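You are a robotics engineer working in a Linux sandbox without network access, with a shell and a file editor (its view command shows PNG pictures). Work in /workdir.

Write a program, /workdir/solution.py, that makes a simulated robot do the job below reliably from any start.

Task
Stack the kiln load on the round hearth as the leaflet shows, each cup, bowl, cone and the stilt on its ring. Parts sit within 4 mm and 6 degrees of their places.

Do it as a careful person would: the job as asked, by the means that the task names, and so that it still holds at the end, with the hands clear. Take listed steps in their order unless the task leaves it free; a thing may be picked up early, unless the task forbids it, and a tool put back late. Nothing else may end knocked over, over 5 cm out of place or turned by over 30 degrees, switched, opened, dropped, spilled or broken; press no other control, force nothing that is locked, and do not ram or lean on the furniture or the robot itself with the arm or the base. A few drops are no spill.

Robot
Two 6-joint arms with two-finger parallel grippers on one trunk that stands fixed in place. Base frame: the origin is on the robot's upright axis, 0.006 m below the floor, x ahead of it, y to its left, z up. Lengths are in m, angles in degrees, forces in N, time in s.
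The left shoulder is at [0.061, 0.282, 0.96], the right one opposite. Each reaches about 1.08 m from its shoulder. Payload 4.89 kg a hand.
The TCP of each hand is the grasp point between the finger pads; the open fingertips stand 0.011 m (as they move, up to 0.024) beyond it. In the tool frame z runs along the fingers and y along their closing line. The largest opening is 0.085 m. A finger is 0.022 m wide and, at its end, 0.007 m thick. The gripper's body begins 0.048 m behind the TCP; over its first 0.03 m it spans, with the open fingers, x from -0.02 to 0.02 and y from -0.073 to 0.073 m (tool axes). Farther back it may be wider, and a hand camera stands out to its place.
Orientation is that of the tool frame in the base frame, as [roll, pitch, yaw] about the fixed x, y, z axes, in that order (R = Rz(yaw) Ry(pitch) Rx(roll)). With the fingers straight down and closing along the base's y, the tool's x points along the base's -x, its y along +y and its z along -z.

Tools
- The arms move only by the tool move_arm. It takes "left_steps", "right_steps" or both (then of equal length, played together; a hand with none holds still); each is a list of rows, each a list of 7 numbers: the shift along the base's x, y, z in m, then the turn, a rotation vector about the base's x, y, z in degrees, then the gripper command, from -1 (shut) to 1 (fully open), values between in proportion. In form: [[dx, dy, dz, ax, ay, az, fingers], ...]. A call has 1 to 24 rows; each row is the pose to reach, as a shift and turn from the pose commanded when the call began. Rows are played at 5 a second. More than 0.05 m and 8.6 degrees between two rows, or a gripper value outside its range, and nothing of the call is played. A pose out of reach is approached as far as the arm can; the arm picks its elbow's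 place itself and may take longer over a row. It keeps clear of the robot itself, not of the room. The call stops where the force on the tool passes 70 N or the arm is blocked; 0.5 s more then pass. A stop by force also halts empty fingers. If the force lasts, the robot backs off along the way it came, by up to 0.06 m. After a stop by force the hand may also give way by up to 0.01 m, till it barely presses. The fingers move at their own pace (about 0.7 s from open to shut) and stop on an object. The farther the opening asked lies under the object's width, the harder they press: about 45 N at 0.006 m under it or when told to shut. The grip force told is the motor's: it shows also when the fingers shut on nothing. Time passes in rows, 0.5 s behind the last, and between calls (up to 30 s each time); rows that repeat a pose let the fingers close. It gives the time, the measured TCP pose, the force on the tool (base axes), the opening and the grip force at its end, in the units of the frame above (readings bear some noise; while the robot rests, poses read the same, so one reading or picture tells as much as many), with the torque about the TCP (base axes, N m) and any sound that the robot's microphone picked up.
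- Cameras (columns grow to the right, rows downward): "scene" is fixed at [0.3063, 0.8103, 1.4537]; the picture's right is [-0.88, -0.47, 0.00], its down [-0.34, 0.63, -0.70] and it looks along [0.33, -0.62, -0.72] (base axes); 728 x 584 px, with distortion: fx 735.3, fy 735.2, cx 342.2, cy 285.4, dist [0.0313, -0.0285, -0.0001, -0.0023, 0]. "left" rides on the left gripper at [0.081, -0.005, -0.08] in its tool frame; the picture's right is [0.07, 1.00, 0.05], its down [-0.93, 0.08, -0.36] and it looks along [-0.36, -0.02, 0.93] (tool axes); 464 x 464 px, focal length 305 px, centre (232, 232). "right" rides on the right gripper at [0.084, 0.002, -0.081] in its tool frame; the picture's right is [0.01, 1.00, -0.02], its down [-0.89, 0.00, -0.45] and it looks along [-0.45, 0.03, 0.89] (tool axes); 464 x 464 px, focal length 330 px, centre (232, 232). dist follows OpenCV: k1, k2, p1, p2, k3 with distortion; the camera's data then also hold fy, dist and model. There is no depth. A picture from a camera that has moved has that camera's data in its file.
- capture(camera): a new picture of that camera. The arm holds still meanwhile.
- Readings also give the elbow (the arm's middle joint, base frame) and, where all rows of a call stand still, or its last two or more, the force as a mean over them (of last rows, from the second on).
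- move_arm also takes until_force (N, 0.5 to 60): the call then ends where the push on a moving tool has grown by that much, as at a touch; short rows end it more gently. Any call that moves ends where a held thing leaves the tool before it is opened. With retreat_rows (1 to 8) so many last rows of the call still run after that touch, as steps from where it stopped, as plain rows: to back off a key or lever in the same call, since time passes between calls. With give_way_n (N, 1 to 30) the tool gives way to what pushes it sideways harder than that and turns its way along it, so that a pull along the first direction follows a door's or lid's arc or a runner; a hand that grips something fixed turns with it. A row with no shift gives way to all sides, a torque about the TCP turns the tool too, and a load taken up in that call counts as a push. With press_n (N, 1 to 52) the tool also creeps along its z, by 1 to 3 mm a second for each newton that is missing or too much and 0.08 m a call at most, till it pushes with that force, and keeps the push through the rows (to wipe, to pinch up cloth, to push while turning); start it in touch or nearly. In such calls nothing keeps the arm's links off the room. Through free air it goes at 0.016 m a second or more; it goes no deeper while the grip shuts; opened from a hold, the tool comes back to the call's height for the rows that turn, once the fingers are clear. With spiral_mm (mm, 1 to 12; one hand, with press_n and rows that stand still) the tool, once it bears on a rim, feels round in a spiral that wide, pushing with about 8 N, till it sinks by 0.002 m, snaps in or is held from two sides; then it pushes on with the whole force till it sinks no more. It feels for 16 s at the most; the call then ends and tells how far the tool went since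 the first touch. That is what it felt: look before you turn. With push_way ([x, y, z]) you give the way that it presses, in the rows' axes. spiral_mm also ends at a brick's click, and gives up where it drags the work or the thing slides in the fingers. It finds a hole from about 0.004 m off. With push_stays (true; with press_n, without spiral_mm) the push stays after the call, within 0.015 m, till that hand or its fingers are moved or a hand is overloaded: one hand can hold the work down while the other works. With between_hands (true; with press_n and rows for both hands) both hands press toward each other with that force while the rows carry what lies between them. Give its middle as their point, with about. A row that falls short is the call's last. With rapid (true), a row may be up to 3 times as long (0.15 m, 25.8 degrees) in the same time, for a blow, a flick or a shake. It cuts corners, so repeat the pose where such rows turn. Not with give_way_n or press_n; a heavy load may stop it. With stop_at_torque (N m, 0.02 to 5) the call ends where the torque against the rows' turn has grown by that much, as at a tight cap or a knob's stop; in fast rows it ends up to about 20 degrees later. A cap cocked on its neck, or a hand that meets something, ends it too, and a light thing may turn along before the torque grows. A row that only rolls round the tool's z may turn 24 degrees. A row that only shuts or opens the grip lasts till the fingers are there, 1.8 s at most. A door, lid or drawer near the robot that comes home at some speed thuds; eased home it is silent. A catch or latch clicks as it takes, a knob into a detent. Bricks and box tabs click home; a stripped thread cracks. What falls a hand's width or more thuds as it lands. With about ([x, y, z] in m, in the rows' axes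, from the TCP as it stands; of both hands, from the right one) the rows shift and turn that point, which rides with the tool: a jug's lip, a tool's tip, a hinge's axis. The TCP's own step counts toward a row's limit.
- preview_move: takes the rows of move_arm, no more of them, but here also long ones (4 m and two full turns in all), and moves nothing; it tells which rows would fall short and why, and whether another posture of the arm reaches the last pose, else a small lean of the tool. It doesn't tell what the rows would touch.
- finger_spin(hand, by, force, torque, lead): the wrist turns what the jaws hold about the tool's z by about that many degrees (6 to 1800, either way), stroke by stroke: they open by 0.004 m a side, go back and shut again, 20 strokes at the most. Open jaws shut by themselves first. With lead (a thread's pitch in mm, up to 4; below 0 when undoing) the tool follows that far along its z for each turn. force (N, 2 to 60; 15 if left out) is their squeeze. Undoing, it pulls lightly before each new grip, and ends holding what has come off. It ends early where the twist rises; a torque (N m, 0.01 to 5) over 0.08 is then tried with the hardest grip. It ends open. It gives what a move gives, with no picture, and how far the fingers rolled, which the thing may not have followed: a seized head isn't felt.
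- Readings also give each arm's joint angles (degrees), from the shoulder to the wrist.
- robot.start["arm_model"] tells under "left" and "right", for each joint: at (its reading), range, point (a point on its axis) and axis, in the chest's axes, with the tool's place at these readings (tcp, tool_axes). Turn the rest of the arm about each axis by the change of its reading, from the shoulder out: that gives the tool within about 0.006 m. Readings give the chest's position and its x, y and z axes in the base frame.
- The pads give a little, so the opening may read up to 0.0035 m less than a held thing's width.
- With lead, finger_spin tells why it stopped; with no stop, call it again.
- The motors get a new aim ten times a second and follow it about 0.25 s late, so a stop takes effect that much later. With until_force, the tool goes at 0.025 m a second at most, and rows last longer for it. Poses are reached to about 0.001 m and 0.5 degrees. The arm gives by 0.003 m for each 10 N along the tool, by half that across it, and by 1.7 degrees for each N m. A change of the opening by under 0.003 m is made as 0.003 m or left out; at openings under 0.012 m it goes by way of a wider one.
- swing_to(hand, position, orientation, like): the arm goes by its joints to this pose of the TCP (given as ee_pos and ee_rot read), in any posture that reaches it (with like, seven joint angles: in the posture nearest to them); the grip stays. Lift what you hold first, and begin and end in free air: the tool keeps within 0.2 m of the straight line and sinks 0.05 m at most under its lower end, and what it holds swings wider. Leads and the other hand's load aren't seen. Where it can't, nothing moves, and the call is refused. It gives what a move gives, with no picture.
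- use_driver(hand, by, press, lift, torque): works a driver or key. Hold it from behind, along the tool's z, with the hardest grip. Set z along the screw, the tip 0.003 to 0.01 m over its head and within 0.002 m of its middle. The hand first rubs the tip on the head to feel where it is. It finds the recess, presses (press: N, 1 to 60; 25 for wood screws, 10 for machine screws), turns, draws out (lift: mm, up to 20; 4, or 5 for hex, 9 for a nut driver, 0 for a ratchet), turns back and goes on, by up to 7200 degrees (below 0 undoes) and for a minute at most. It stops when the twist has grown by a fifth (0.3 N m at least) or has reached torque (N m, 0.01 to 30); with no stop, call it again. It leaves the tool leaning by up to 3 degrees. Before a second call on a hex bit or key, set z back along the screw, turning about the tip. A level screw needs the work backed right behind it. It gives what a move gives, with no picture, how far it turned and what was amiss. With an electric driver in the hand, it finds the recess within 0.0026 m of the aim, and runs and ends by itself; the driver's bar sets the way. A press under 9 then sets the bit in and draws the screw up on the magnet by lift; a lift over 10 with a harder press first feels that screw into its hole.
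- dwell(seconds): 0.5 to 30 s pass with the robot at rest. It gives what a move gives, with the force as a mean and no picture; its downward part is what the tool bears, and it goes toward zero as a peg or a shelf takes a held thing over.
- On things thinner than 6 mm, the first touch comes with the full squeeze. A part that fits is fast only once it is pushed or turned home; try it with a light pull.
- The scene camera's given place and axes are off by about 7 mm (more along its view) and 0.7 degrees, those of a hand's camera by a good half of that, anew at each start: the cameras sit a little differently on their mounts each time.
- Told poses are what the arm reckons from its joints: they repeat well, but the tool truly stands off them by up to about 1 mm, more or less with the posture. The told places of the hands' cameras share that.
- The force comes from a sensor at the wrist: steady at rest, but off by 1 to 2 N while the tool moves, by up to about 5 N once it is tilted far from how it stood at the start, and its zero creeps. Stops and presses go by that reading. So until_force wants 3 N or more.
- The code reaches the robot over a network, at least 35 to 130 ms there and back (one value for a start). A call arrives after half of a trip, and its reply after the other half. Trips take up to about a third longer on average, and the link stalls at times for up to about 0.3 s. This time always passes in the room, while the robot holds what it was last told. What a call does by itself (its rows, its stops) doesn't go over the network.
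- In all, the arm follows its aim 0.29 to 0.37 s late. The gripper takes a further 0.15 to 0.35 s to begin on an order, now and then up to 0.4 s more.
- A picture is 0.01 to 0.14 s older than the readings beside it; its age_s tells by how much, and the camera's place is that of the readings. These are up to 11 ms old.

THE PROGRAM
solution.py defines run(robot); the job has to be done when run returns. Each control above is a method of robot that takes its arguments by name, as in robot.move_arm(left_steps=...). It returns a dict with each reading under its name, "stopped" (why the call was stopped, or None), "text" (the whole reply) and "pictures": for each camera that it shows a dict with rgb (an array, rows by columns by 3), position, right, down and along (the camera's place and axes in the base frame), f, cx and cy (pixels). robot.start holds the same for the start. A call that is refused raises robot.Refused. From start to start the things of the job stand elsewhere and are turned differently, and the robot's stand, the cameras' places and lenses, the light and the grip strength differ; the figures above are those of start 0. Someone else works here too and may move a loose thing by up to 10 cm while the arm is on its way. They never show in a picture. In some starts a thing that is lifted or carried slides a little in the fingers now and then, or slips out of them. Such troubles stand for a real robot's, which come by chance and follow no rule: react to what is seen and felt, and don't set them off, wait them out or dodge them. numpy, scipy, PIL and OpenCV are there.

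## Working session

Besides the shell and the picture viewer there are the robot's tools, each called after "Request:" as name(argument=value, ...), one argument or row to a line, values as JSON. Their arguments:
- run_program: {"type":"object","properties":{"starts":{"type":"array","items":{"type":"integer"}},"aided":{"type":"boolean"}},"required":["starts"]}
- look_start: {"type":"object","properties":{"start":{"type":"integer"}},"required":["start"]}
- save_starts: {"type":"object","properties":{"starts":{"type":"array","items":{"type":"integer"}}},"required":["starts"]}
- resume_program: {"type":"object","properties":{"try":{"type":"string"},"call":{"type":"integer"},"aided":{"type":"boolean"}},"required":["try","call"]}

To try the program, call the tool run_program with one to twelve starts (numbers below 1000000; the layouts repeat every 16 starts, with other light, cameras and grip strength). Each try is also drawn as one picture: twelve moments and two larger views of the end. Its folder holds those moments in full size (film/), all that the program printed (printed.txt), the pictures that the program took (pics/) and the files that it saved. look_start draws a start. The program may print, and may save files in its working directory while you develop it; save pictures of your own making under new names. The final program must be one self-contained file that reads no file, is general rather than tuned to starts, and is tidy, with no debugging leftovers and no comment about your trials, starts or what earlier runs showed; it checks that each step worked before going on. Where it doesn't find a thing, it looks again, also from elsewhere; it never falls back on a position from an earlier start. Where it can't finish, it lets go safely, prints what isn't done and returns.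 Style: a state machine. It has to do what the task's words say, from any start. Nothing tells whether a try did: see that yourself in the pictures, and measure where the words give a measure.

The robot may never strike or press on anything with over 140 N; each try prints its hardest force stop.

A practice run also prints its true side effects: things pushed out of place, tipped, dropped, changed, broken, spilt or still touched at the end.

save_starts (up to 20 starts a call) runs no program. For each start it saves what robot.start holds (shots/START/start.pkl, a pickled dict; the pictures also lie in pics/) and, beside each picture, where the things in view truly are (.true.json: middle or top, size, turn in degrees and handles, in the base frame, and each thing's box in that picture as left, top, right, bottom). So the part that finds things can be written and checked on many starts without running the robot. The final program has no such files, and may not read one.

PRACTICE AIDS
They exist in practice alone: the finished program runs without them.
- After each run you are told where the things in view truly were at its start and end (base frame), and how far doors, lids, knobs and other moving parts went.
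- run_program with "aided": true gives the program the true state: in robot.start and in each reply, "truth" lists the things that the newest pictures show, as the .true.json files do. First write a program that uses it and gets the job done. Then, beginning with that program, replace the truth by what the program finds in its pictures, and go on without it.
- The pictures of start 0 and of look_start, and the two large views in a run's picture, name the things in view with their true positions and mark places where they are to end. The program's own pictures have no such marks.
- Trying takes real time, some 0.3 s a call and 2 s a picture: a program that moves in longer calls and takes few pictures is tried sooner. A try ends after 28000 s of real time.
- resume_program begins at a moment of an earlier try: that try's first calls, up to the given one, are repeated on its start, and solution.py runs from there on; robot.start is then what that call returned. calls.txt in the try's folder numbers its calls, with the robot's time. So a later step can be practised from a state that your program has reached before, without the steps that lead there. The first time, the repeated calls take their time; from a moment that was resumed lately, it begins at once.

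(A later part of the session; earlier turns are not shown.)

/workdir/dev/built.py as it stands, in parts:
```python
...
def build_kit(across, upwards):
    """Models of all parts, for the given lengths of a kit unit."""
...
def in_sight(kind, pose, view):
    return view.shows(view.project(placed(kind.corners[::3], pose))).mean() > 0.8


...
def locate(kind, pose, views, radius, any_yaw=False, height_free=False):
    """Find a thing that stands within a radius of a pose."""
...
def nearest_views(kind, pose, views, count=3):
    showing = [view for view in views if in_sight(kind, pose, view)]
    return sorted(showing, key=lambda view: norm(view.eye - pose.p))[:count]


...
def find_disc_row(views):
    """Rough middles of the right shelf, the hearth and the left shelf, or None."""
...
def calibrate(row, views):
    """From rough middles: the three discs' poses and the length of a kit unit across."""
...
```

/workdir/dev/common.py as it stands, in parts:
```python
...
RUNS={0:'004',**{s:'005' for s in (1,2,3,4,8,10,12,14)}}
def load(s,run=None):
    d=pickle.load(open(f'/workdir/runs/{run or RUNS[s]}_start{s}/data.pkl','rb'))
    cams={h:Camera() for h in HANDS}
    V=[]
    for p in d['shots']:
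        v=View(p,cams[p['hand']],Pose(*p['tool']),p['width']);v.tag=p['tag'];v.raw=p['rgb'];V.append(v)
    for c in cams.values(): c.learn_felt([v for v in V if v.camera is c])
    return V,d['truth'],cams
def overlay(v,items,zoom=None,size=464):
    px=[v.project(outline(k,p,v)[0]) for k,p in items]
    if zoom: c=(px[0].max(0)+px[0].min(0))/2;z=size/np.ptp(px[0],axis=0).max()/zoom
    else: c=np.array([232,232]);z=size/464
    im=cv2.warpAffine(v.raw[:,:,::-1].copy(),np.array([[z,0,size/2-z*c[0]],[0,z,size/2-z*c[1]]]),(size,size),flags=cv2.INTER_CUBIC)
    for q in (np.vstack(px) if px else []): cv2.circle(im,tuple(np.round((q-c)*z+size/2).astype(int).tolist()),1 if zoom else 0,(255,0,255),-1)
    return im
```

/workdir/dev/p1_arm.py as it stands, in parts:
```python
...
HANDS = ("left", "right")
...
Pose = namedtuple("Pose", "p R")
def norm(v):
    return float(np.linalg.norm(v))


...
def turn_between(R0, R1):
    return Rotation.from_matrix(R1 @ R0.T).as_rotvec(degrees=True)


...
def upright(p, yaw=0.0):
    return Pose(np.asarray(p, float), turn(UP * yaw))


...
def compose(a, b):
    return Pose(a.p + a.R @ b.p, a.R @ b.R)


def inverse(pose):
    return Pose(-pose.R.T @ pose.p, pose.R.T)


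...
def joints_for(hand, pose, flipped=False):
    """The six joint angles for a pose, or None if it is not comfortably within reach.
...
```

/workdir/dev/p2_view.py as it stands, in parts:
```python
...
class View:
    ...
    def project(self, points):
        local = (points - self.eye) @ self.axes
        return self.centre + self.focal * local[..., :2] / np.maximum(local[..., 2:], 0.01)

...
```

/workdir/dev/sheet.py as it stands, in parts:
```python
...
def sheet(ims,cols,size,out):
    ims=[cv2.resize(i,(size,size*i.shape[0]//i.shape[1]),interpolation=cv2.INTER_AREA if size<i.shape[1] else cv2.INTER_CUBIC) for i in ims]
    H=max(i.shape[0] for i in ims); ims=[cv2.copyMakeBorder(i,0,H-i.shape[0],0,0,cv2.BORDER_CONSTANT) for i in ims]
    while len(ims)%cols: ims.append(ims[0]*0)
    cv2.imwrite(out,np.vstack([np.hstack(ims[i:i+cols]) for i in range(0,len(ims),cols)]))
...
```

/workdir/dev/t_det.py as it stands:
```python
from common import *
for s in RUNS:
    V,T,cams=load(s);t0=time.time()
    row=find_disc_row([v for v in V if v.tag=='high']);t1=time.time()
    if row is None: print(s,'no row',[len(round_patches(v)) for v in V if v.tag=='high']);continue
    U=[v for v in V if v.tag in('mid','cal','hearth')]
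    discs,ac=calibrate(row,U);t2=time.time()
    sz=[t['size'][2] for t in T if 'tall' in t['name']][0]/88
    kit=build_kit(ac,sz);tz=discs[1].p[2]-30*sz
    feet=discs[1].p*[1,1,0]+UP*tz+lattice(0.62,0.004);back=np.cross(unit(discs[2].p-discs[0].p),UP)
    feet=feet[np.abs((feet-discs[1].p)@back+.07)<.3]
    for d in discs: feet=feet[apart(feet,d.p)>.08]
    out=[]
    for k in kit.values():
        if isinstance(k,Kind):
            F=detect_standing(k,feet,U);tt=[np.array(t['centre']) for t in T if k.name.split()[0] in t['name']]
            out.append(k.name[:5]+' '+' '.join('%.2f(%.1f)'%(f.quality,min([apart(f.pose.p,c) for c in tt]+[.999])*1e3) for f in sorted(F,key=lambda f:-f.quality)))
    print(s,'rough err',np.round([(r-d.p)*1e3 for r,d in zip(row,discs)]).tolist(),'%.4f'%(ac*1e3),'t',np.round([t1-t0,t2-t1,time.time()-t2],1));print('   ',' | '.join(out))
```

```bash
cd /workdir && cat dev/x1.py dev/collect2.py dev/sheet.py; cat runs/007_start0/printed.txt | head -60; ls runs/007_start0 runs/005_start1 shots | head -80
```

```text
class Log:
    def __init__(s,r): s.r=r; s.start=r.start; s.Refused=r.Refused
    def __getattr__(s,n):
        def f(**k):
            o=getattr(s.r,n)(**k)
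            for l in o['text'].split('\n'):
                if not l.startswith(('left_','right_','chest','t:','taken')) and 'joints allow' not in l: print('   >>',l[:300])
            return o
        return f
def run(robot):
    np.set_printoptions(precision=4,suppress=True,linewidth=200)
    robot=Log(robot)
    st=dict(robot.start); st['pictures']={h:robot.capture(camera=h)['pictures'][h] for h in HANDS}; robot.start=st
    a=Arm(robot,'left'); b=Arm(robot,'right')
    def show(t): print(t,a.pose.p,a.joints,a.force,a.width)
    show('0')
    P=at_height(a.camera_over(np.array([.67,-.2,.695]),tool_axes(160,-25),0.175),0.86)
    print(joints_for('left',P)); a.move(*a.joint_path(a.aim,P)); show('1')
    a.move(shifted(a.aim,UP*0.12)); show('2')
    a.move(*a.joint_path(a.aim,Pose(np.array([.6,.4,1.1]),tool_axes(180,0)))); show('3')
    c=np.array([0.838,0.443,0.7168]); az=34
    P=Pose(np.array([.72,.42,1.05]),tool_axes(20,65,90)); q=joints_for('left',P,True); print(q)
    a.read(robot.swing_to(hand='left',position=P.p.tolist(),orientation=Rotation.from_matrix(P.R).as_euler('xyz',degrees=True).tolist(),like=np.insert(q,2,0).tolist())); a.aim=P; show('swing')
    robot.capture(camera='scene')
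    az=10
    a.opening=0.04
    R=tool_axes(az,64,90)
    rim=c-0.095*heading(az)
    G=Pose(rim-0.004*R[:,2],R)
    pre=shifted(G,-0.03*R[:,2])
    a.move(*a.joint_path(a.aim,at_height(pre,0.85))); a.move(pre); show('pre')
    a.move(G,until_force=8); show('in'); robot.capture(camera='left'); robot.capture(camera='scene')
    a.set_opening(0); show('shut'); robot.capture(camera='left')
    a.move(Pose(G.p+UP*0.02,tool_axes(az,74,90)),pace=0.3); show('up1'); robot.capture(camera='left')
    a.move(Pose(G.p+UP*0.06,tool_axes(az,78,90)),pace=0.3); show('up2'); robot.capture(camera='left')
    a.move(Pose(G.p+UP*0.14,tool_axes(az,90,90)),pace=0.5); show('up3'); robot.capture(camera='left')
    print([t for t in robot.capture(camera='scene')['truth'] if 'shelf' in t['name']])
    o=robot.dwell(seconds=5); print(o['left_force'],o['left_ft_torque'],o['left_grasp_force'])
    print([t for t in robot.capture(camera='scene')['truth'] if 'shelf' in t['name']])

import pickle
def run(robot):
    arms={h:Arm(robot,h) for h in HANDS}
    truth={}; shots=[]
    def note(o):
        for t in o.get('truth',[]): truth[(t['name'],tuple(np.round(t['centre'],2)))]=t
    note(robot.start)
    def snap(h,tag):
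        o=robot.capture(camera=h); note(o); p=dict(o['pictures'][h]); a=arms[h]
        p.update(hand=h,tag=tag,tool=(a.pose.p,a.pose.R),width=a.width,truth=o.get('truth')); shots.append(p)
    def go(h,pose):
        a=arms[h]
        q=joints_for(h,pose)
        if q is None: return False
        ok=a.move(*a.joint_path(a.aim,pose))
        if not ok or np.abs(q-a.joints).max()>2: print('odd',ok,a.stopped,np.round(q-a.joints,1))
        return True
    def view(h,pt,d,opts,tag):
        a=arms[h]; A=azimuth(pt-shoulder(h))+SIDE[h]*10
        for dy,lean in opts:
            if go(h,a.camera_over(pt,tool_axes(A-SIDE[h]*dy,lean),d)):
                snap(h,tag); return True
        return False
    def park(h): go(h,Pose(np.array([0.5,0.5*SIDE[h],1.1]),tool_axes(-20*SIDE[h],25)))

    tz=min(t['foot_top_z'][0] for t in truth.values())
    if tz>0.7:
        h='right';a=arms[h]
        BL,BR,TR=np.array([1.064,-0.049,0.733]),np.array([0.753,-0.334,0.733]),np.array([0.845,-0.433,0.983])
        go(h,Pose(np.array([0.6,-0.3,1.05]),tool_axes(-47,70)))
        for u,v,d in [(.87,.45,.17),(.82,.15,.18),(.87,.73,.17),(.62,.73,.17),(.38,.73,.17),(.13,.45,.17),(.13,.15,.18),(.5,.5,.33)]:
            for yaw,lean in [(-47,75),(-35,75),(-25,75),(-15,80)]:
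                if go(h,a.camera_over(BL+u*(BR-BL)+v*(TR-BR),tool_axes(yaw,lean),d)): snap(h,'leaf'); break
    else:
        h='left';a=arms[h]
        for name,x,y,z,yaw in [('short',.588,.54,.715,20),('pot',.614,.44,.70,5),('tall',.569,.337,.72,-5),('cup',.63,.153,.705,-10),('stilt',.658,.101,.685,5),('cone',.607,.021,.70,-10),('bowl',.67,-.2,.695,-20)]:
            for lean in (-55,-25) if name!='stilt' else (-45,-25):
                P=a.camera_over(np.array([x,y,z]),tool_axes(180+yaw,lean),0.175)
                if go(h,at_height(P,0.86)) and joints_for(h,P) is not None:
                    a.move(P); snap(h,name); a.move(at_height(P,0.86))
        near=np.array([0.838,0.443,0.717])
        for o in ([(180,0)],[(90,25)],[(20,25)],[(20,55)],[(270,20)]): view(h,near,0.26,o,'cal')
    pickle.dump(dict(shots=shots,truth=list(truth.values())),open('data.pkl','wb'))
    print([t for t in truth.values() if 'stilt' in t['name'] or 'pot' in t['name']])
import sys,pickle,cv2,numpy as np
def sheet(ims,cols,size,out):
    ims=[cv2.resize(i,(size,size*i.shape[0]//i.shape[1]),interpolation=cv2.INTER_AREA if size<i.shape[1] else cv2.INTER_CUBIC) for i in ims]
    H=max(i.shape[0] for i in ims); ims=[cv2.copyMakeBorder(i,0,H-i.shape[0],0,0,cv2.BORDER_CONSTANT) for i in ims]
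    while len(ims)%cols: ims.append(ims[0]*0)
    cv2.imwrite(out,np.vstack([np.hstack(ims[i:i+cols]) for i in range(0,len(ims),cols)]))
if __name__=='__main__':
    d=pickle.load(open(sys.argv[1],'rb'))
    sheet([s['rgb'][:,:,::-1] for s in d['shots']],7,230,'/workdir/dev/a.png')
    print([s['tag'] for s in d['shots']])
0 [ 0.6179 -0.1713  0.8595] [ 42.6  50.6  91.8 195.1 108.4  13.5] [ 0.9 -0.6 -4.5] 0.0852
[ 38.6504  48.4335  72.7671 145.0374  97.7673  17.0085]
   >> left hand out of reach, approached as far as the arm can: row 4 (row 4: the arm would meet the other arm; short by 0.004 m and 6.0 degrees)
1 [ 0.648  -0.1878  0.8593] [ 40.4  48.6  80.7 165.1 102.6  15.7] [-5.4  0.4 -5. ] 0.0852
   >> left hand out of reach, approached as far as the arm can: row 1 (row 1: the arm would meet the other arm; short by 0.005 m and 0.0 degrees)
2 [ 0.6478 -0.1882  0.8698] [ 40.7  48.   80.4 164.4 103.6  15.8] [ -5.5  -3.3 -13.3] 0.0852
   >> left hand out of reach, approached as far as the arm can: row 1 (row 1: the arm would meet the other arm; short by 0.021 m and 1.0 degrees)
3 [ 0.6477 -0.1882  0.8697] [ 40.8  48.   80.4 164.3 103.6  15.8] [ -5.4  -3.5 -13.1] 0.0852
[  -7.5497   15.3441   93.6119   -6.5702 -101.2677  -84.6693]
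swing [0.7197 0.4203 1.0506] [  -7.6   15.3   93.7   -6.5 -101.2  -84.7] [ 3.2 -1.2 -3.3] 0.0852
pre [0.7145 0.421  0.7317] [-12.9  42.1 110.7  36.9 -87.4 -91.3] [ 2.6 -1.4 -3.4] 0.04
in [0.7407 0.4258 0.7184] [-12.7  45.5 105.8  35.5 -87.5 -91.2] [ 2.3 -1.4 -4. ] 0.04
shut [0.7415 0.426  0.7225] [-12.7  45.3 106.5  37.5 -87.5 -91.3] [ 1.9 -1.3  4.6] 0.0175
up1 [0.7408 0.426  0.7389] [-12.9  45.4 111.2  51.3 -87.2 -90.4] [ 4.  -0.6 -3.5] 0.0115
up2 [0.7409 0.4263 0.7778] [-12.8  41.2 113.   51.9 -87.4 -90.8] [  3.3  -1.1 -10.5] 0.01
up3 [0.7403 0.4259 0.8578] [-12.8  35.2 117.8  62.8 -87.3 -90. ] [  4.7  -0.5 -11.7] 0.01
[{'name': 'kiln shelf', 'centre': [0.841, 0.443, 0.856], 'size': [0.188, 0.191, 0.01], 'yaw': -116.0, 'tilt': 1, 'foot_top_z': [0.849, 0.864]}, {'name': 'kiln shelf', 'centre': [0.896, -0.092, 0.717], 'size': [0.188, 0.191, 0.01], 'yaw': -64.0, 'tilt': 0, 'foot_top_z': [0.712, 0.721]}]
[4.5, -0.5, -11.7] [0.06, -0.16, 0.15] 44.7
[{'name': 'kiln shelf', 'centre': [0.841, 0.443, 0.856], 'size': [0.188, 0.191, 0.01], 'yaw': -116.0, 'tilt': 1, 'foot_top_z': [0.848, 0.864]}, {'name': 'kiln shelf', 'centre': [0.896, -0.092, 0.717], 'size': [0.188, 0.191, 0.01], 'yaw': -64.0, 'tilt': 0, 'foot_top_z': [0.712, 0.721]}]
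runs/005_start1:
calls.txt
data.pkl
film
film.png
pics
printed.txt
solution.py

runs/007_start0:
calls.txt
film
film.png
pics
printed.txt
solution.py

shots:
0
1
10
1000
11
12
13
14
15
16
17
18
19
2
20
21
22
23
24
25
26
27
28
29
3
30
31
32
4
48
5
50001
6
7
8
9
```

View /workdir/start0/pics/000_scene.png

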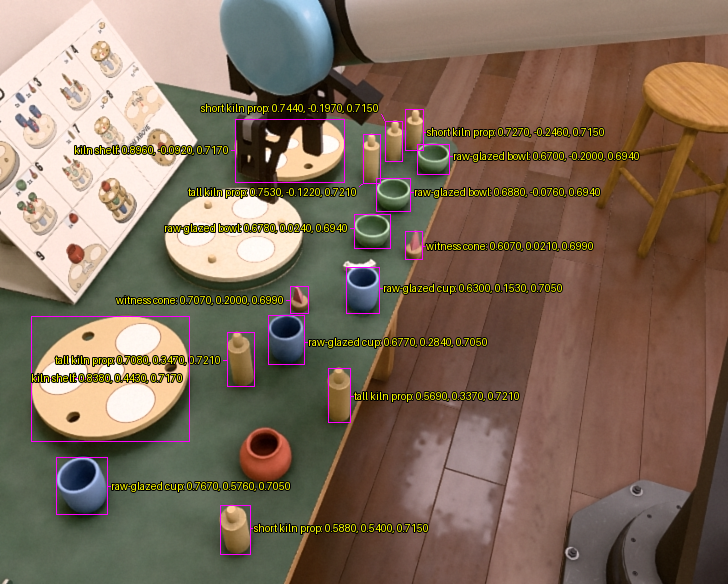

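```bash
cd /workdir/dev && export OMP_NUM_THREADS=1 && time python3 t_det.py
```

```text
0 rough err [[-0.0, 6.0, -8.0], [-4.0, 5.0, 6.0], [-4.0, 8.0, -8.0]] 1.1131 t [0.8 3.2 1.6]
    tall  0.95(0.8) 0.94(1.5) 0.81(203.2) 0.76(73.4) 0.75(123.1) | short 0.93(0.9) 0.87(4.0) 0.79(4.0) | cup 0.99(0.9) 0.79(0.8) 0.65(0.9) | bowl 0.65(1.3) 0.64(1.6) 0.63(1.3) | pot 0.71(999.0) | cone 0.72(1.7) 0.66(0.9) | stilt 
1 no row [3, 2, 1, 2]
2 rough err [[1.0, -2.0, -9.0], [-3.0, 0.0, 6.0], [-1.0, 2.0, -9.0]] 0.9569 t [0.7 3.  1.8]
    tall  0.67(1.3) 0.66(1.7) | short 0.72(0.9) 0.64(1.4) 0.64(2.7) 0.55(74.4) | cup 0.70(0.5) 0.59(0.7) 0.55(0.5) | bowl 0.79(0.6) 0.61(4.9) | pot 0.58(999.0) | cone 0.74(1.0) 0.60(3.7) | stilt 0.59(999.0)
3 rough err [[-1.0, 4.0, -8.0], [-4.0, 3.0, 5.0], [-1.0, 0.0, -8.0]] 0.9815 t [0.8 2.9 1.7]
    tall  0.74(521.8) 0.73(0.4) 0.62(3.6) | short 0.89(0.5) 0.85(0.5) 0.82(2.3) | cup 0.74(0.8) 0.60(4.7) 0.59(0.5) | bowl 0.80(0.7) 0.70(5.5) 0.69(0.3) | pot 0.76(999.0) | cone 0.94(0.2) 0.83(0.3) 0.59(349.5) | stilt 0.63(999.0)
4 rough err [[0.0, -2.0, -15.0], [-1.0, 2.0, 3.0], [2.0, 0.0, -14.0]] 1.0904 t [0.7 2.8 1.7]
    tall  0.94(1.9) 0.89(4.5) 0.73(132.5) 0.68(0.3) 0.60(372.4) | short 0.98(4.3) 0.95(5.7) 0.70(3.1) | cup 0.76(3.0) 0.75(5.2) 0.56(3.1) | bowl 0.97(3.7) 0.74(4.7) 0.57(0.9) | pot 0.61(999.0) | cone 0.82(1.4) 0.72(4.8) | stilt 
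8 rough err [[6.0, -1.0, -2.0], [2.0, 1.0, 10.0], [2.0, 1.0, -3.0]] 1.0170 t [0.8 3.4 1.9]
    tall  0.94(2.3) 0.90(3.6) 0.78(115.9) 0.78(138.3) 0.66(1.7) | short 0.87(2.2) 0.87(2.2) 0.84(0.3) 0.72(117.7) 0.63(4.8) 0.56(114.4) | cup 0.85(0.3) 0.83(0.2) 0.60(0.2) | bowl 0.84(2.1) 0.72(0.7) 0.65(0.2) | pot 0.63(999.0) | cone 0.97(0.5) 0.75(0.8) | stilt 
10 rough err [[-1.0, 6.0, -16.0], [-4.0, 8.0, -2.0], [-0.0, 9.0, -17.0]] 0.9188 t [0.8 2.7 1.6]
    tall  0.92(0.9) 0.83(0.5) 0.71(203.5) 0.71(0.5) | short 0.84(0.7) 0.82(0.4) 0.62(0.5) 0.59(183.4) 0.56(137.5) | cup 0.77(0.1) 0.65(0.3) | bowl 0.87(0.2) 0.76(0.8) 0.73(0.4) | pot 0.62(999.0) | cone 0.94(0.3) 0.70(0.2) | stilt 0.60(999.0)
12 rough err [[1.0, -1.0, -17.0], [-2.0, 5.0, -1.0], [3.0, -1.0, -17.0]] 1.1523 t [0.7 2.3 1.7]
    tall  0.89(1.2) 0.70(0.7) 0.66(163.4) 0.57(1.2) 0.55(122.1) | short 0.94(0.7) 0.91(0.9) 0.75(1.1) | cup 0.97(1.0) 0.86(1.4) 0.82(1.0) | bowl 0.89(0.4) 0.88(0.4) 0.80(0.9) | pot 0.57(999.0) | cone 0.88(0.8) 0.75(2.0) | stilt 0.62(999.0)
14 rough err [[-0.0, 7.0, -21.0], [-0.0, 3.0, -6.0], [1.0, 6.0, -21.0]] 1.0394 t [0.7 2.9 2.1]
    tall  0.92(0.5) 0.66(5.6) 0.64(4.3) | short 0.69(1.0) 0.63(122.2) 0.62(69.6) 0.56(7.0) | cup 0.95(1.0) 0.75(1.7) | bowl 0.80(1.2) 0.79(0.9) 0.64(1.0) | pot  | cone 0.89(1.9) 0.64(0.5) | stilt 0.73(999.0)
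real	0m46.127s
user	0m45.855s
sys	0m0.836s
```

```bash
cd /workdir/dev && export OMP_NUM_THREADS=1 && cat collect.py && cat > t_det2.py <<'E'
from common import *
s=int(sys.argv[1])
V,T,cams=load(s)
row=find_disc_row([v for v in V if v.tag=='high'])
U=[v for v in V if v.tag in('mid','cal','hearth')]
discs,ac=calibrate(row,U)
for h,c in cams.items(): print(h,c.trim)
sz=[t['size'][2] for t in T if 'tall' in t['name']][0]/88
kit=build_kit(ac,sz);tz=discs[1].p[2]-30*sz
print('tz',tz,min(t['foot_top_z'][0] for t in T),[d.p for d in discs],[t['foot_top_z'] for t in T if 'shelf' in t['name']])
ims=[]
for t in T:
    k=[k for k in kit.values() if k.name.split()[0] in t['name']]
    if not k or not isinstance(k[0],Kind): continue
    k=k[0];P=upright([*t['centre'][:2],tz],t['yaw'])
    vs=nearest_views(k,P,U,5)
    out=[]
    for v in vs:
        f=locate(k,P,[v],0.008,True)
        out.append('%s %s d%.2f q%.2f %s'%(v.tag,'L' if v.camera is cams['left'] else 'R',norm(v.eye-P.p),f.quality,np.round((f.pose.p-P.p)[:2]*1e3,1)))
    print(k.name,t['centre'],' | '.join(out))
    ims.append(overlay(vs[0],[(k,locate(k,P,vs[:1],0.008,True).pose)],1.6,230))
sheet(ims,5,230,'a.png')
E
python3 t_det2.py 4
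```

```text
import pickle
def run(robot):
    arms={h:Arm(robot,h) for h in HANDS}
    truth={}; shots=[]
    def note(o):
        for t in o.get('truth',[]): truth[(t['name'],tuple(np.round(t['centre'],2)))]=t
    note(robot.start)
    def snap(h,tag):
        o=robot.capture(camera=h); note(o); p=dict(o['pictures'][h]); a=arms[h]
        p.update(hand=h,tag=tag,tool=(a.pose.p,a.pose.R),width=a.width,truth=o.get('truth')); shots.append(p)
    def go(h,pose):
        a=arms[h]
        q=joints_for(h,pose)
        if q is None: return False
        ok=a.move(*a.joint_path(a.aim,pose))
        if not ok or np.abs(q-a.joints).max()>2: print('odd',ok,a.stopped,np.round(q-a.joints,1))
        return True
    def view(h,pt,d,opts,tag):
        a=arms[h]; A=azimuth(pt-shoulder(h))+SIDE[h]*10
        for dy,lean in opts:
            if go(h,a.camera_over(pt,tool_axes(A-SIDE[h]*dy,lean),d)):
                snap(h,tag); return True
        return False
    def park(h): go(h,Pose(np.array([0.5,0.5*SIDE[h],1.1]),tool_axes(-20*SIDE[h],25)))
    for h in HANDS: park(h)
    for h in HANDS:
        for y in (0.38,0.12):
            view(h,np.array([0.8,y*SIDE[h],0.73]),0.52,[(25,25)],'high')
        park(h)
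    T=list(truth.values())
    sh=sorted([np.array(t['centre']) for t in T if 'shelf' in t['name']],key=lambda c:c[1])
    mid=(sh[0]+sh[-1])/2; row=unit(sh[-1]-sh[0]); front=np.cross(UP,row); tz=min(t['foot_top_z'][0] for t in T)
    done=set()
    for h in HANDS:
        s=SIDE[h]; near=sh[-1] if h=='left' else sh[0]
        for u,v in ((0.38,0.13),(0.22,0.17),(0.07,0.17)):
            pt=mid+s*u*row+v*front; pt[2]=tz
            view(h,pt,0.34,[(25,25),(20,35),(20,45)],'mid')
        view(h,mid,0.28,[(25,25),(20,35),(20,45),(20,55)],'hearth')
        for o in ([(20,25),(20,35)],[(20,55)],[(90,25),(80,15),(70,25),(50,25)],[(180,0),(180,-10),(180,-20)],[(270,20),(280,15),(290,25),(310,25)]):
            view(h,near,0.26,o,'cal')
        for t in T:
            c=np.array(t['centre'])
            if 'shelf' in t['name'] or t['name'] in done or (h=='left' and (c-mid)@row<0): continue
            A=azimuth(c-shoulder(h))+s*10
            pose=Pose(np.array([c[0],c[1],tz+0.125]),tool_axes(A-s*25,30))
            if joints_for(h,pose) is not None and go(h,pose):
                snap(h,t['name']); done.add(t['name'])
        park(h)
    pickle.dump(dict(shots=shots,truth=list(truth.values())),open('data.pkl','wb'))
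    print(len(shots),len(truth))
left [-0.0001 -0.0024  0.0041  0.0881  0.0369 -0.7315]
right [ 0.0016  0.0022 -0.0038  0.0494  0.1314  0.0634]
tz 0.7998598425296296 0.801 [array([ 0.8418, -0.5453,  0.8489]), array([ 0.8695, -0.2066,  0.8312]), array([0.9439, 0.0285, 0.8482])] [[0.838, 0.848], [0.838, 0.848]]
cone [0.705, -0.445, 0.823] mid R d0.34 q0.99 [1.6 2.3] | cal R d0.34 q0.99 [0.6 0.9] | cal R d0.35 q0.98 [0.4 1.1] | cal R d0.36 q0.94 [0.7 1.3] | mid R d0.37 q0.94 [3.4 1.2]
cup [0.619, -0.461, 0.83] mid R d0.35 q0.93 [1.7 2.5] | mid R d0.40 q0.85 [0.5 4.2]
tall prop [0.986, 0.219, 0.847] mid L d0.37 q0.93 [1.2 1.5]
cup [0.676, 0.039, 0.83] mid L d0.36 q0.73 [-3.   4.1]
tall prop [0.707, -0.266, 0.847] mid R d0.34 q0.91 [1.1 2.7] | mid L d0.35 q0.97 [0.2 0.1]
cup [0.697, -0.622, 0.83] cal R d0.30 q0.83 [-0.4  0.7] | cal R d0.34 q0.51 [2.1 1.9] | mid R d0.34 q0.82 [2.1 2.4] | cal R d0.36 q0.84 [-1.3  0.4] | mid R d0.39 q0.84 [0.3 4.4]
tall prop [0.735, 0.093, 0.847] mid L d0.36 q0.91 [-1.1  4.4]
cone [0.653, -0.092, 0.823] mid L d0.36 q0.95 [ 0.1 -0.1] | mid L d0.37 q0.95 [-4.5  2.2]
bowl [0.602, -0.349, 0.818] mid R d0.37 q0.96 [1.5 3.4]
short prop [0.572, -0.621, 0.839] mid R d0.37 q0.96 [3.  3.1]
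bowl [0.709, -0.148, 0.818] mid L d0.34 q0.87 [-0.1  0.2] | mid R d0.36 q0.94 [1.4 1.3] | mid L d0.37 q0.75 [-4.7  1. ]
short prop [0.69, 0.219, 0.839] mid L d0.39 q0.95 [-3.3  4.6]
bowl [0.756, 0.198, 0.818] mid L d0.36 q0.73 [-2.4  4. ]
short prop [0.588, -0.549, 0.839] mid R d0.37 q0.97 [2.8 1.8] | mid R d0.38 q0.96 [1.2 3.3]
```

```bash
cd /workdir/dev && export OMP_NUM_THREADS=1 && cat > t_set.py <<'E'
from common import *
s=int(sys.argv[1])
d=pickle.load(open(f'/workdir/runs/{RUNS[s]}_start{s}/data.pkl','rb'))
V,T,cams=load(s)
for h in HANDS:
    M=[(compose(inverse(v.tool),v.told),v.tag,p.get('age_s')) for v,p in zip(V,d['shots']) if v.camera is cams[h]]
    m0=Pose(np.median([m.p for m,_,_ in M],axis=0),M[-1][0].R)
    for m,t,a in M: print(h,t[:10],a,np.round((m.p-m0.p)*1e3,2),np.round(turn_between(m0.R,m.R),2))
E
python3 t_set.py 4; cat ../runs/005_start4/printed.txt | head; head -30 ../runs/005_start4/calls.txt | cut -c1-150
```

```text
left high 0.034 [-0.05  0.15  0.25] [-0.03  0.08 -0.02]
left high 0.041 [-0.09 -0.18 -0.1 ] [ 0.02  0.11 -0.04]
left mid 0.027 [ 0.   -0.15 -0.22] [ 0.05  0.1  -0.07]
left mid 0.032 [-0.21  0.01  0.17] [-0.02  0.09  0.06]
left mid 0.038 [-0.18 -0.02 -0.  ] [ 0.01  0.09 -0.01]
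left hearth 0.033 [-0.04  0.11 -0.1 ] [ 0.06  0.06 -0.06]
left cal 0.05 [ 0.02 -0.06  0.17] [-0.04  0.08  0.02]
left cal 0.055 [ 0.05  0.27 -0.02] [-0.07  0.04 -0.04]
left cal 0.049 [ 0.26 -0.08 -0.14] [ 0.06  0.02 -0.03]
left cal 0.055 [-0.08 -0.38  0.11] [ 0.06 -0.02 -0.07]
left tall kiln  0.047 [0.05 0.01 0.14] [-0.03  0.07  0.01]
left raw-glazed 0.056 [ 0.04 -0.27  0.15] [-0.    0.02 -0.07]
left witness co 0.027 [ 0.11  0.03 -0.1 ] [ 0.01  0.09 -0.  ]
left raw-glazed 0.041 [-0.11  0.    0.  ] [ 0.06  0.08 -0.07]
left short kiln 0.051 [0.01 0.32 0.25] [ 0. -0.  0.]
right high 0.044 [-0.15  0.   -0.15] [-0.1   0.06 -0.1 ]
right high 0.038 [-0.33 -0.06 -0.12] [-0.14  0.02 -0.03]
right mid 0.037 [-0.07  0.06 -0.08] [-0.02  0.02 -0.07]
right mid 0.029 [ 0.03 -0.11  0.  ] [-0.05  0.04 -0.1 ]
right mid 0.035 [0.09 0.09 0.11] [-0.12  0.04 -0.03]
right hearth 0.05 [ 0.08  0.07 -0.08] [-0.08  0.03 -0.02]
right cal 0.025 [0.   0.   0.07] [-0.1  -0.03 -0.03]
right cal 0.04 [0.28 0.18 0.17] [-0.11 -0.01 -0.09]
right cal 0.05 [-0.06 -0.16 -0.01] [-0.09 -0.01 -0.11]
right cal 0.039 [ 0.28 -0.07  0.19] [-0.02 -0.07 -0.04]
right cal 0.028 [-0.21 -0.14  0.41] [ 0. -0. -0.]
26 16
1 5.2 s move_arm
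2 6.1 s move_arm
3 11.3 s move_arm
4 12.2 s move_arm
5 15.2 s move_arm
6 15.3 s capture
7 17.8 s move_arm
8 17.9 s capture
9 21.4 s move_arm
10 24.4 s move_arm
11 24.5 s capture
12 27.0 s move_arm
13 27.1 s capture
14 30.9 s move_arm
15 34.5 s move_arm
16 34.5 s capture
17 36.8 s move_arm
18 36.8 s capture
19 39.0 s move_arm
20 39.1 s capture
21 41.0 s move_arm
22 41.1 s capture
23 43.7 s move_arm
24 43.7 s capture
25 45.9 s move_arm
26 46.0 s capture
27 48.5 s move_arm
28 48.7 s capture
29 53.5 s move_arm
30 53.5 s capture
```

View /workdir/dev/a.png

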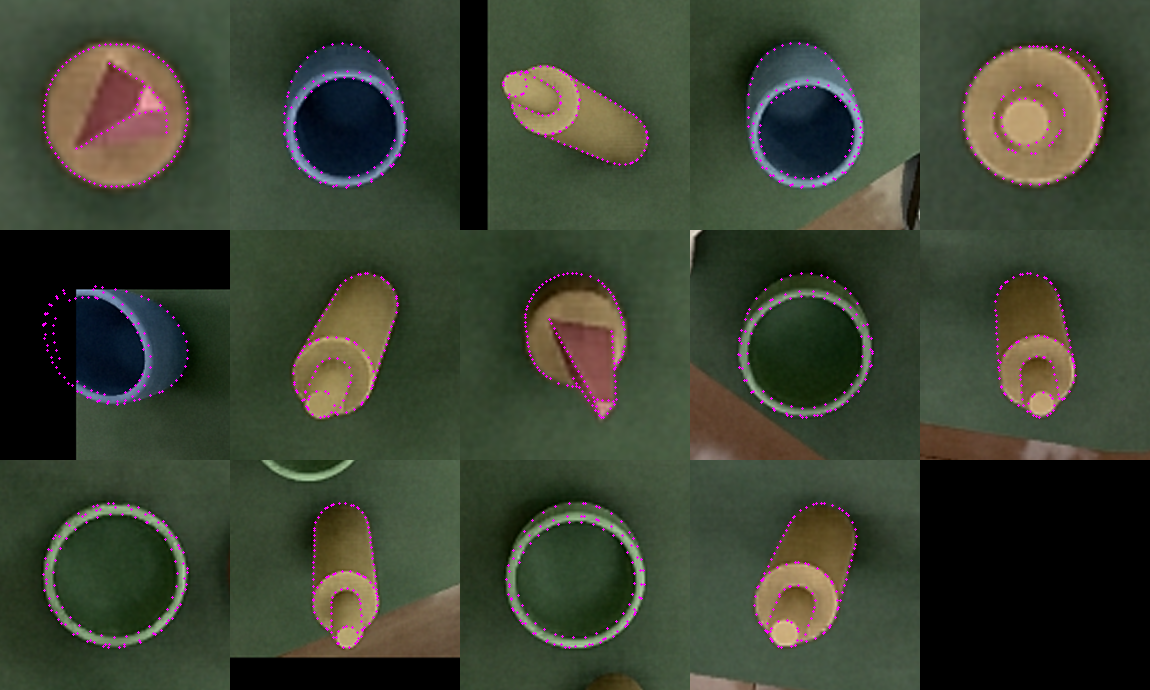

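```bash
cd /workdir/dev && export OMP_NUM_THREADS=1 && cat > t_res.py <<'E'
from common import *
ims=[]
for s in (4,14,3,8):
    V,T,cams=load(s)
    row=find_disc_row([v for v in V if v.tag=='high'])
    U=[v for v in V if v.tag in('mid','cal','hearth')]
    discs,ac=calibrate(row,U)
    sz=[t['size'][2] for t in T if 'tall' in t['name']][0]/88
    kit=build_kit(ac,sz);tz=min(t['foot_top_z'][0] for t in T)
    for h in HANDS:
        print(s,h,cams[h].trim)
        im=np.full((464,464,3),255,np.uint8)
        for n,v in enumerate([v for v in V if v.camera is cams[h] and v.tag!='high']):
            col=tuple(int(c) for c in cv2.applyColorMap(np.uint8([[n*67%255]]),cv2.COLORMAP_JET)[0,0]*0.7)
            for t in T:
                k=[k for k in kit.values() if k.name.split()[0] in t['name']]
                if not k or not isinstance(k[0],Kind): continue
                k=k[0];P=upright([*t['centre'][:2],tz],t['yaw'])
                if not in_sight(k,P,v): continue
                f=locate(k,P,[v],0.008,True)
                if f.quality<.7: continue
                a=v.project(P.p+k.middle);b=v.project(f.pose.p+k.middle)
                cv2.arrowedLine(im,tuple(a.astype(int).tolist()),tuple((a+10*(b-a)).astype(int).tolist()),col,2)
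                cv2.putText(im,str(n),tuple(a.astype(int).tolist()),0,.5,col)
        cv2.rectangle(im,(0,0),(463,463),(0,0,0));cv2.putText(im,f'{s}{h}',(5,20),0,.7,(0,0,0));ims.append(im)
sheet(ims,4,350,'a.png')
E
python3 t_res.py
```

```text
4 left [-0.0001 -0.0024  0.0041  0.0881  0.0369 -0.7315]
4 right [ 0.0016  0.0022 -0.0038  0.0494  0.1314  0.0634]
14 left [ 0.0012 -0.0055 -0.0108 -0.1092  0.5405 -0.1122]
14 right [-0.0026  0.0012 -0.002   0.0808  0.2349  0.1939]
3 left [ 0.0003 -0.0004  0.0023  0.2756 -0.3291 -0.1169]
3 right [ 0.0045  0.0012 -0.0051  0.0572 -0.083  -0.138 ]
8 left [-0.0005 -0.002   0.0002  0.0556  0.0889 -0.2899]
8 right [-0.0025  0.0009  0.0063 -0.4903 -0.1422 -0.1365]
```

View /workdir/dev/a.png

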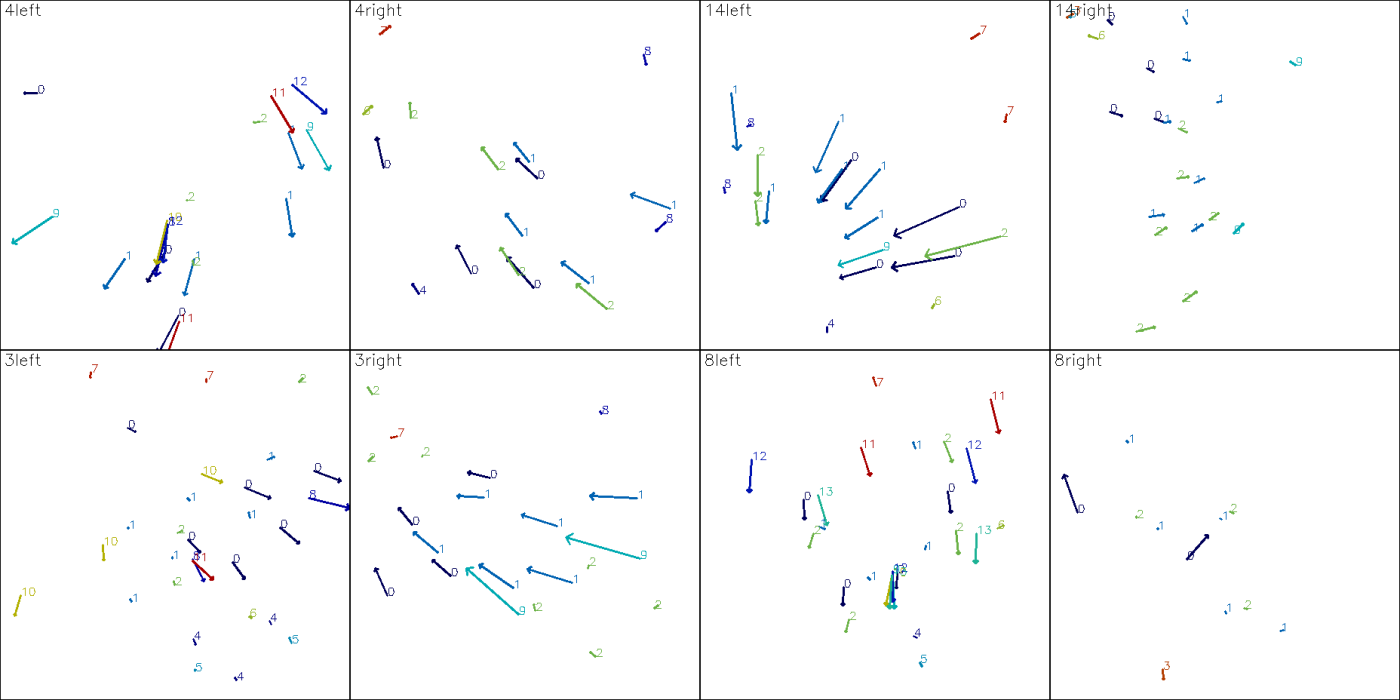

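```bash
cd /workdir/dev && export OMP_NUM_THREADS=1 && cat > t_res2.py <<'E'
from common import *
for s in (4,14,3,8):
    V,T,cams=load(s)
    row=find_disc_row([v for v in V if v.tag=='high'])
    U=[v for v in V if v.tag in('mid','cal','hearth')]
    discs,ac=calibrate(row,U)
    sz=[t['size'][2] for t in T if 'tall' in t['name']][0]/88
    kit=build_kit(ac,sz);tz=min(t['foot_top_z'][0] for t in T)
    for h in HANDS:
        for n,v in enumerate([v for v in V if v.camera is cams[h] and v.tag!='high']):
            A=[];B=[]
            for t in T:
                k=[k for k in kit.values() if k.name.split()[0] in t['name']]
                if not k or not isinstance(k[0],Kind): continue
                k=k[0];P=upright([*t['centre'][:2],tz],t['yaw'])
                if not in_sight(k,P,v): continue
                f=locate(k,P,[v],0.008,True)
                if f.quality<.7: continue
                A.append(P.p+k.middle);B.append(v.project(f.pose.p+k.middle))
            if len(A)<2: continue
            A=np.array(A);B=np.array(B)
            r=least_squares(lambda x:(v.project(A-x*1e-3)-B).ravel(),np.zeros(3))
            q=joints_for(h,v.tool)
            print(s,h[0],n,v.tag[:5].ljust(5),len(A),'off',np.round(r.x,1),'tool',np.round(r.x@v.tool.R,1),'rms%.1f'%np.std(r.fun),np.round(v.tool.p,2),None if q is None else np.round(q))
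E
python3 t_res2.py
```

```text
4 l 0 mid   3 off [ 0.9 -2.1 -3.2] tool [0.4 1.2 3.7] rms1.2 [0.82 0.16 1.04] [  6.  32.  74. 128.  78. 153.]
4 l 1 mid   4 off [ 1.8 -3.  -3.5] tool [1.7 0.8 4.6] rms1.0 [0.76 0.01 1.04] [ 18.  32.  73. 127.  78. 153.]
4 l 2 mid   3 off [-0.  -0.1  1.4] tool [ 0.6  0.1 -1.2] rms0.1 [ 0.73 -0.14  1.04] [ 28.  42.  56. 121.  79. 155.]
4 l 9 raw-g 2 off [ 1.3 -2.2 -3.7] tool [0.3 0.6 4.4] rms1.7 [0.68 0.04 0.93] [ 16.  28. 101. 155.  75. 153.]
4 l 11 raw-g 2 off [ 1.4 -3.1 -3.4] tool [1.2 0.5 4.7] rms1.4 [ 0.71 -0.15  0.93] [ 28.  44.  73. 144.  77. 156.]
4 l 12 short 2 off [ 2.5 -1.  -3.2] tool [ 0.7 -0.5  4.1] rms1.0 [0.69 0.22 0.93] [  0.  21. 112. 159.  75. 151.]
4 r 0 mid   4 off [-2.4 -2.3  2.8] tool [-0.9  2.4 -3.5] rms0.5 [ 0.69 -0.6   1.03] [-32.  12. 103. 136.  77. 152.]
4 r 1 mid   4 off [-0.7 -2.3  3.9] tool [ 0.6  2.1 -4.1] rms0.5 [ 0.67 -0.44  1.03] [-19.   6. 109. 137.  77. 150.]
4 r 2 mid   4 off [-0.7 -2.7  3.6] tool [-0.1  2.1 -4. ] rms0.5 [ 0.7  -0.29  1.03] [ -5.  12. 103. 136.  77. 152.]
4 r 8 cal   2 off [-0.5 -0.9  0. ] tool [0.9 0.2 0.3] rms0.6 [ 0.85 -0.54  0.99] [-12.  48.  44.  90. 110. -83.]
14 l 0 mid   4 off [ 2.4 -5.6  9.7] tool [ 7.9  4.3 -7. ] rms0.1 [0.87 0.31 0.97] [ -5.  36.  77. 135.  79. 155.]
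14 l 1 mid   6 off [ 1.5 -5.4  9. ] tool [ 7.4  3.9 -6.4] rms0.3 [0.73 0.23 0.97] [  0.  21. 100. 143.  78. 152.]
14 l 2 mid   3 off [ 0.3 -5.7  9.9] tool [ 7.9  4.1 -7.2] rms0.3 [0.63 0.13 0.97] [ 10.  15. 109. 146.  77. 151.]
14 l 7 cal   2 off [-0.4  0.9 -1.5] tool [0.6 0.8 1.5] rms0.3 [0.89 0.12 0.93] [11. 64. 22. 86. 90.  1.]
14 l 8 cal   2 off [-0.9  1.7 -2.9] tool [-0.9 -1.9  2.8] rms0.0 [0.88 0.06 0.93] [  21.   57.   42.  112.  112. -122.]
14 r 0 mid   4 off [-0.3  0.8  0.6] tool [ 0.5 -0.8 -0.4] rms0.2 [ 0.38 -0.29  0.97] [-16. -35. 147. 127.  69. 126.]
14 r 1 mid   7 off [-0.8  0.1  1.8] tool [ 0.3 -0.7 -1.8] rms0.3 [ 0.47 -0.15  0.97] [ 10.  -5. 131. 145.  74. 141.]
14 r 2 mid   6 off [-1.   0.5  1.6] tool [ 0.5 -1.2 -1.6] rms0.4 [ 0.57 -0.04  0.97] [ 19.  15. 109. 145.  76. 148.]
14 r 9 raw-g 2 off [-0.8 -0.5  1.3] tool [-0.1 -0.4 -1.5] rms0.6 [0.58 0.09 0.86] [ 29.  34. 103. 164.  75. 153.]
3 l 0 mid   6 off [ 2.4  0.5 -2.8] tool [ 0.3 -1.7  3.3] rms0.4 [0.81 0.14 0.93] [  7.  36.  83. 142.  79. 155.]
3 l 1 mid   6 off [-0.2  0.3 -0.7] tool [-0.6 -0.   0.4] rms0.3 [ 0.75 -0.01  0.93] [ 19.  37.  81. 141.  79. 156.]
3 l 2 mid   3 off [ 0.   0.5 -0.1] tool [-0.4 -0.4 -0.1] rms0.2 [ 0.73 -0.15  0.93] [ 29.  47.  64. 133.  79. 157.]
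3 l 4 cal   3 off [ 1.  -0.3  1.3] tool [ 1.4 -0.3 -0.7] rms0.3 [ 0.92 -0.02  0.89] [ 17.  63.  39. 126.  82. 163.]
3 l 5 cal   2 off [-0.2  0.1  0.2] tool [ 0.   0.  -0.3] rms0.2 [0.86 0.02 0.86] [ 13.  56.  80. 188.  71. 166.]
3 l 7 cal   2 off [-0.3  0.1 -0.4] tool [ 0.3 -0.   0.3] rms0.1 [0.88 0.02 0.87] [ 18.  63.  36. 109.  90.   1.]
3 l 8 witne 2 off [ 1.6 -0.5 -4.6] tool [-1.  -0.9  4.7] rms0.0 [ 0.79 -0.04  0.82] [ 20.  51.  76. 154.  77. 155.]
3 l 10 raw-g 3 off [ 1.9 -0.2 -2.7] tool [-0.2 -1.4  3. ] rms0.2 [ 0.71 -0.08  0.82] [ 24.  47.  85. 159.  76. 155.]
3 r 0 mid   4 off [-1.7 -3.4  4.2] tool [ 0.2  3.4 -4.5] rms0.3 [ 0.68 -0.6   0.93] [-33.  19. 111. 151.  77. 149.]
3 r 1 mid   6 off [-0.2 -4.2  4.7] tool [ 0.9  4.  -4.7] rms0.5 [ 0.66 -0.45  0.93] [-22.  13. 118. 153.  76. 147.]
3 r 2 mid   7 off [-0.3 -0.2 -0.1] tool [-0.4  0.1 -0.1] rms0.5 [ 0.68 -0.32  0.93] [ -8.  17. 114. 151.  76. 148.]
3 r 9 tall  2 off [-1.1 -4.1  5. ] tool [ 0.9  3.8 -5.2] rms0.4 [ 0.74 -0.47  0.82] [-22.  34. 112. 172.  75. 151.]
8 l 0 mid   4 off [ 2.  -1.2  0.1] tool [2.1 0.1 0.9] rms0.2 [0.77 0.24 0.95] [ -0.  27.  96. 145.  78. 154.]
8 l 1 mid   4 off [-0.2  0.3  0.1] tool [-0.2 -0.1 -0.3] rms0.4 [0.7  0.1  0.95] [ 12.  26.  98. 146.  79. 154.]
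8 l 2 mid   4 off [ 1.3 -1.8 -0.5] tool [1.8 0.1 1.4] rms0.6 [ 0.68 -0.05  0.95] [ 23.  32.  87. 142.  79. 154.]
8 l 11 raw-g 2 off [ 1.8 -1.8  0.6] tool [ 2.5 -0.6  0.7] rms0.2 [ 0.62 -0.11  0.84] [ 29.  41.  95. 162.  76. 154.]
8 l 12 raw-g 3 off [ 2.5 -1.4 -0.5] tool [2.2 0.  1.8] rms0.4 [0.73 0.25 0.84] [ -3.  33. 109. 169.  75. 152.]
8 l 13 short 3 off [ 2.  -1.7  1.1] tool [2.8 0.1 0.4] rms0.4 [0.69 0.14 0.84] [  7.  33. 109. 169.  75. 152.]
8 r 0 mid   2 off [-3.7  3.  -9.7] tool [-7.  -3.4  7.4] rms0.0 [ 0.61 -0.51  0.95] [-30.   6. 123. 150.  75. 146.]
8 r 1 mid   5 off [-0.1  0.  -0.4] tool [-0.2 -0.1  0.4] rms0.2 [ 0.6  -0.36  0.95] [-15.   4. 125. 150.  75. 145.]
8 r 2 mid   3 off [-0.2  0.3 -0.8] tool [-0.3 -0.3  0.7] rms0.2 [ 0.63 -0.23  0.95] [ -0.  12. 116. 149.  76. 148.]
```

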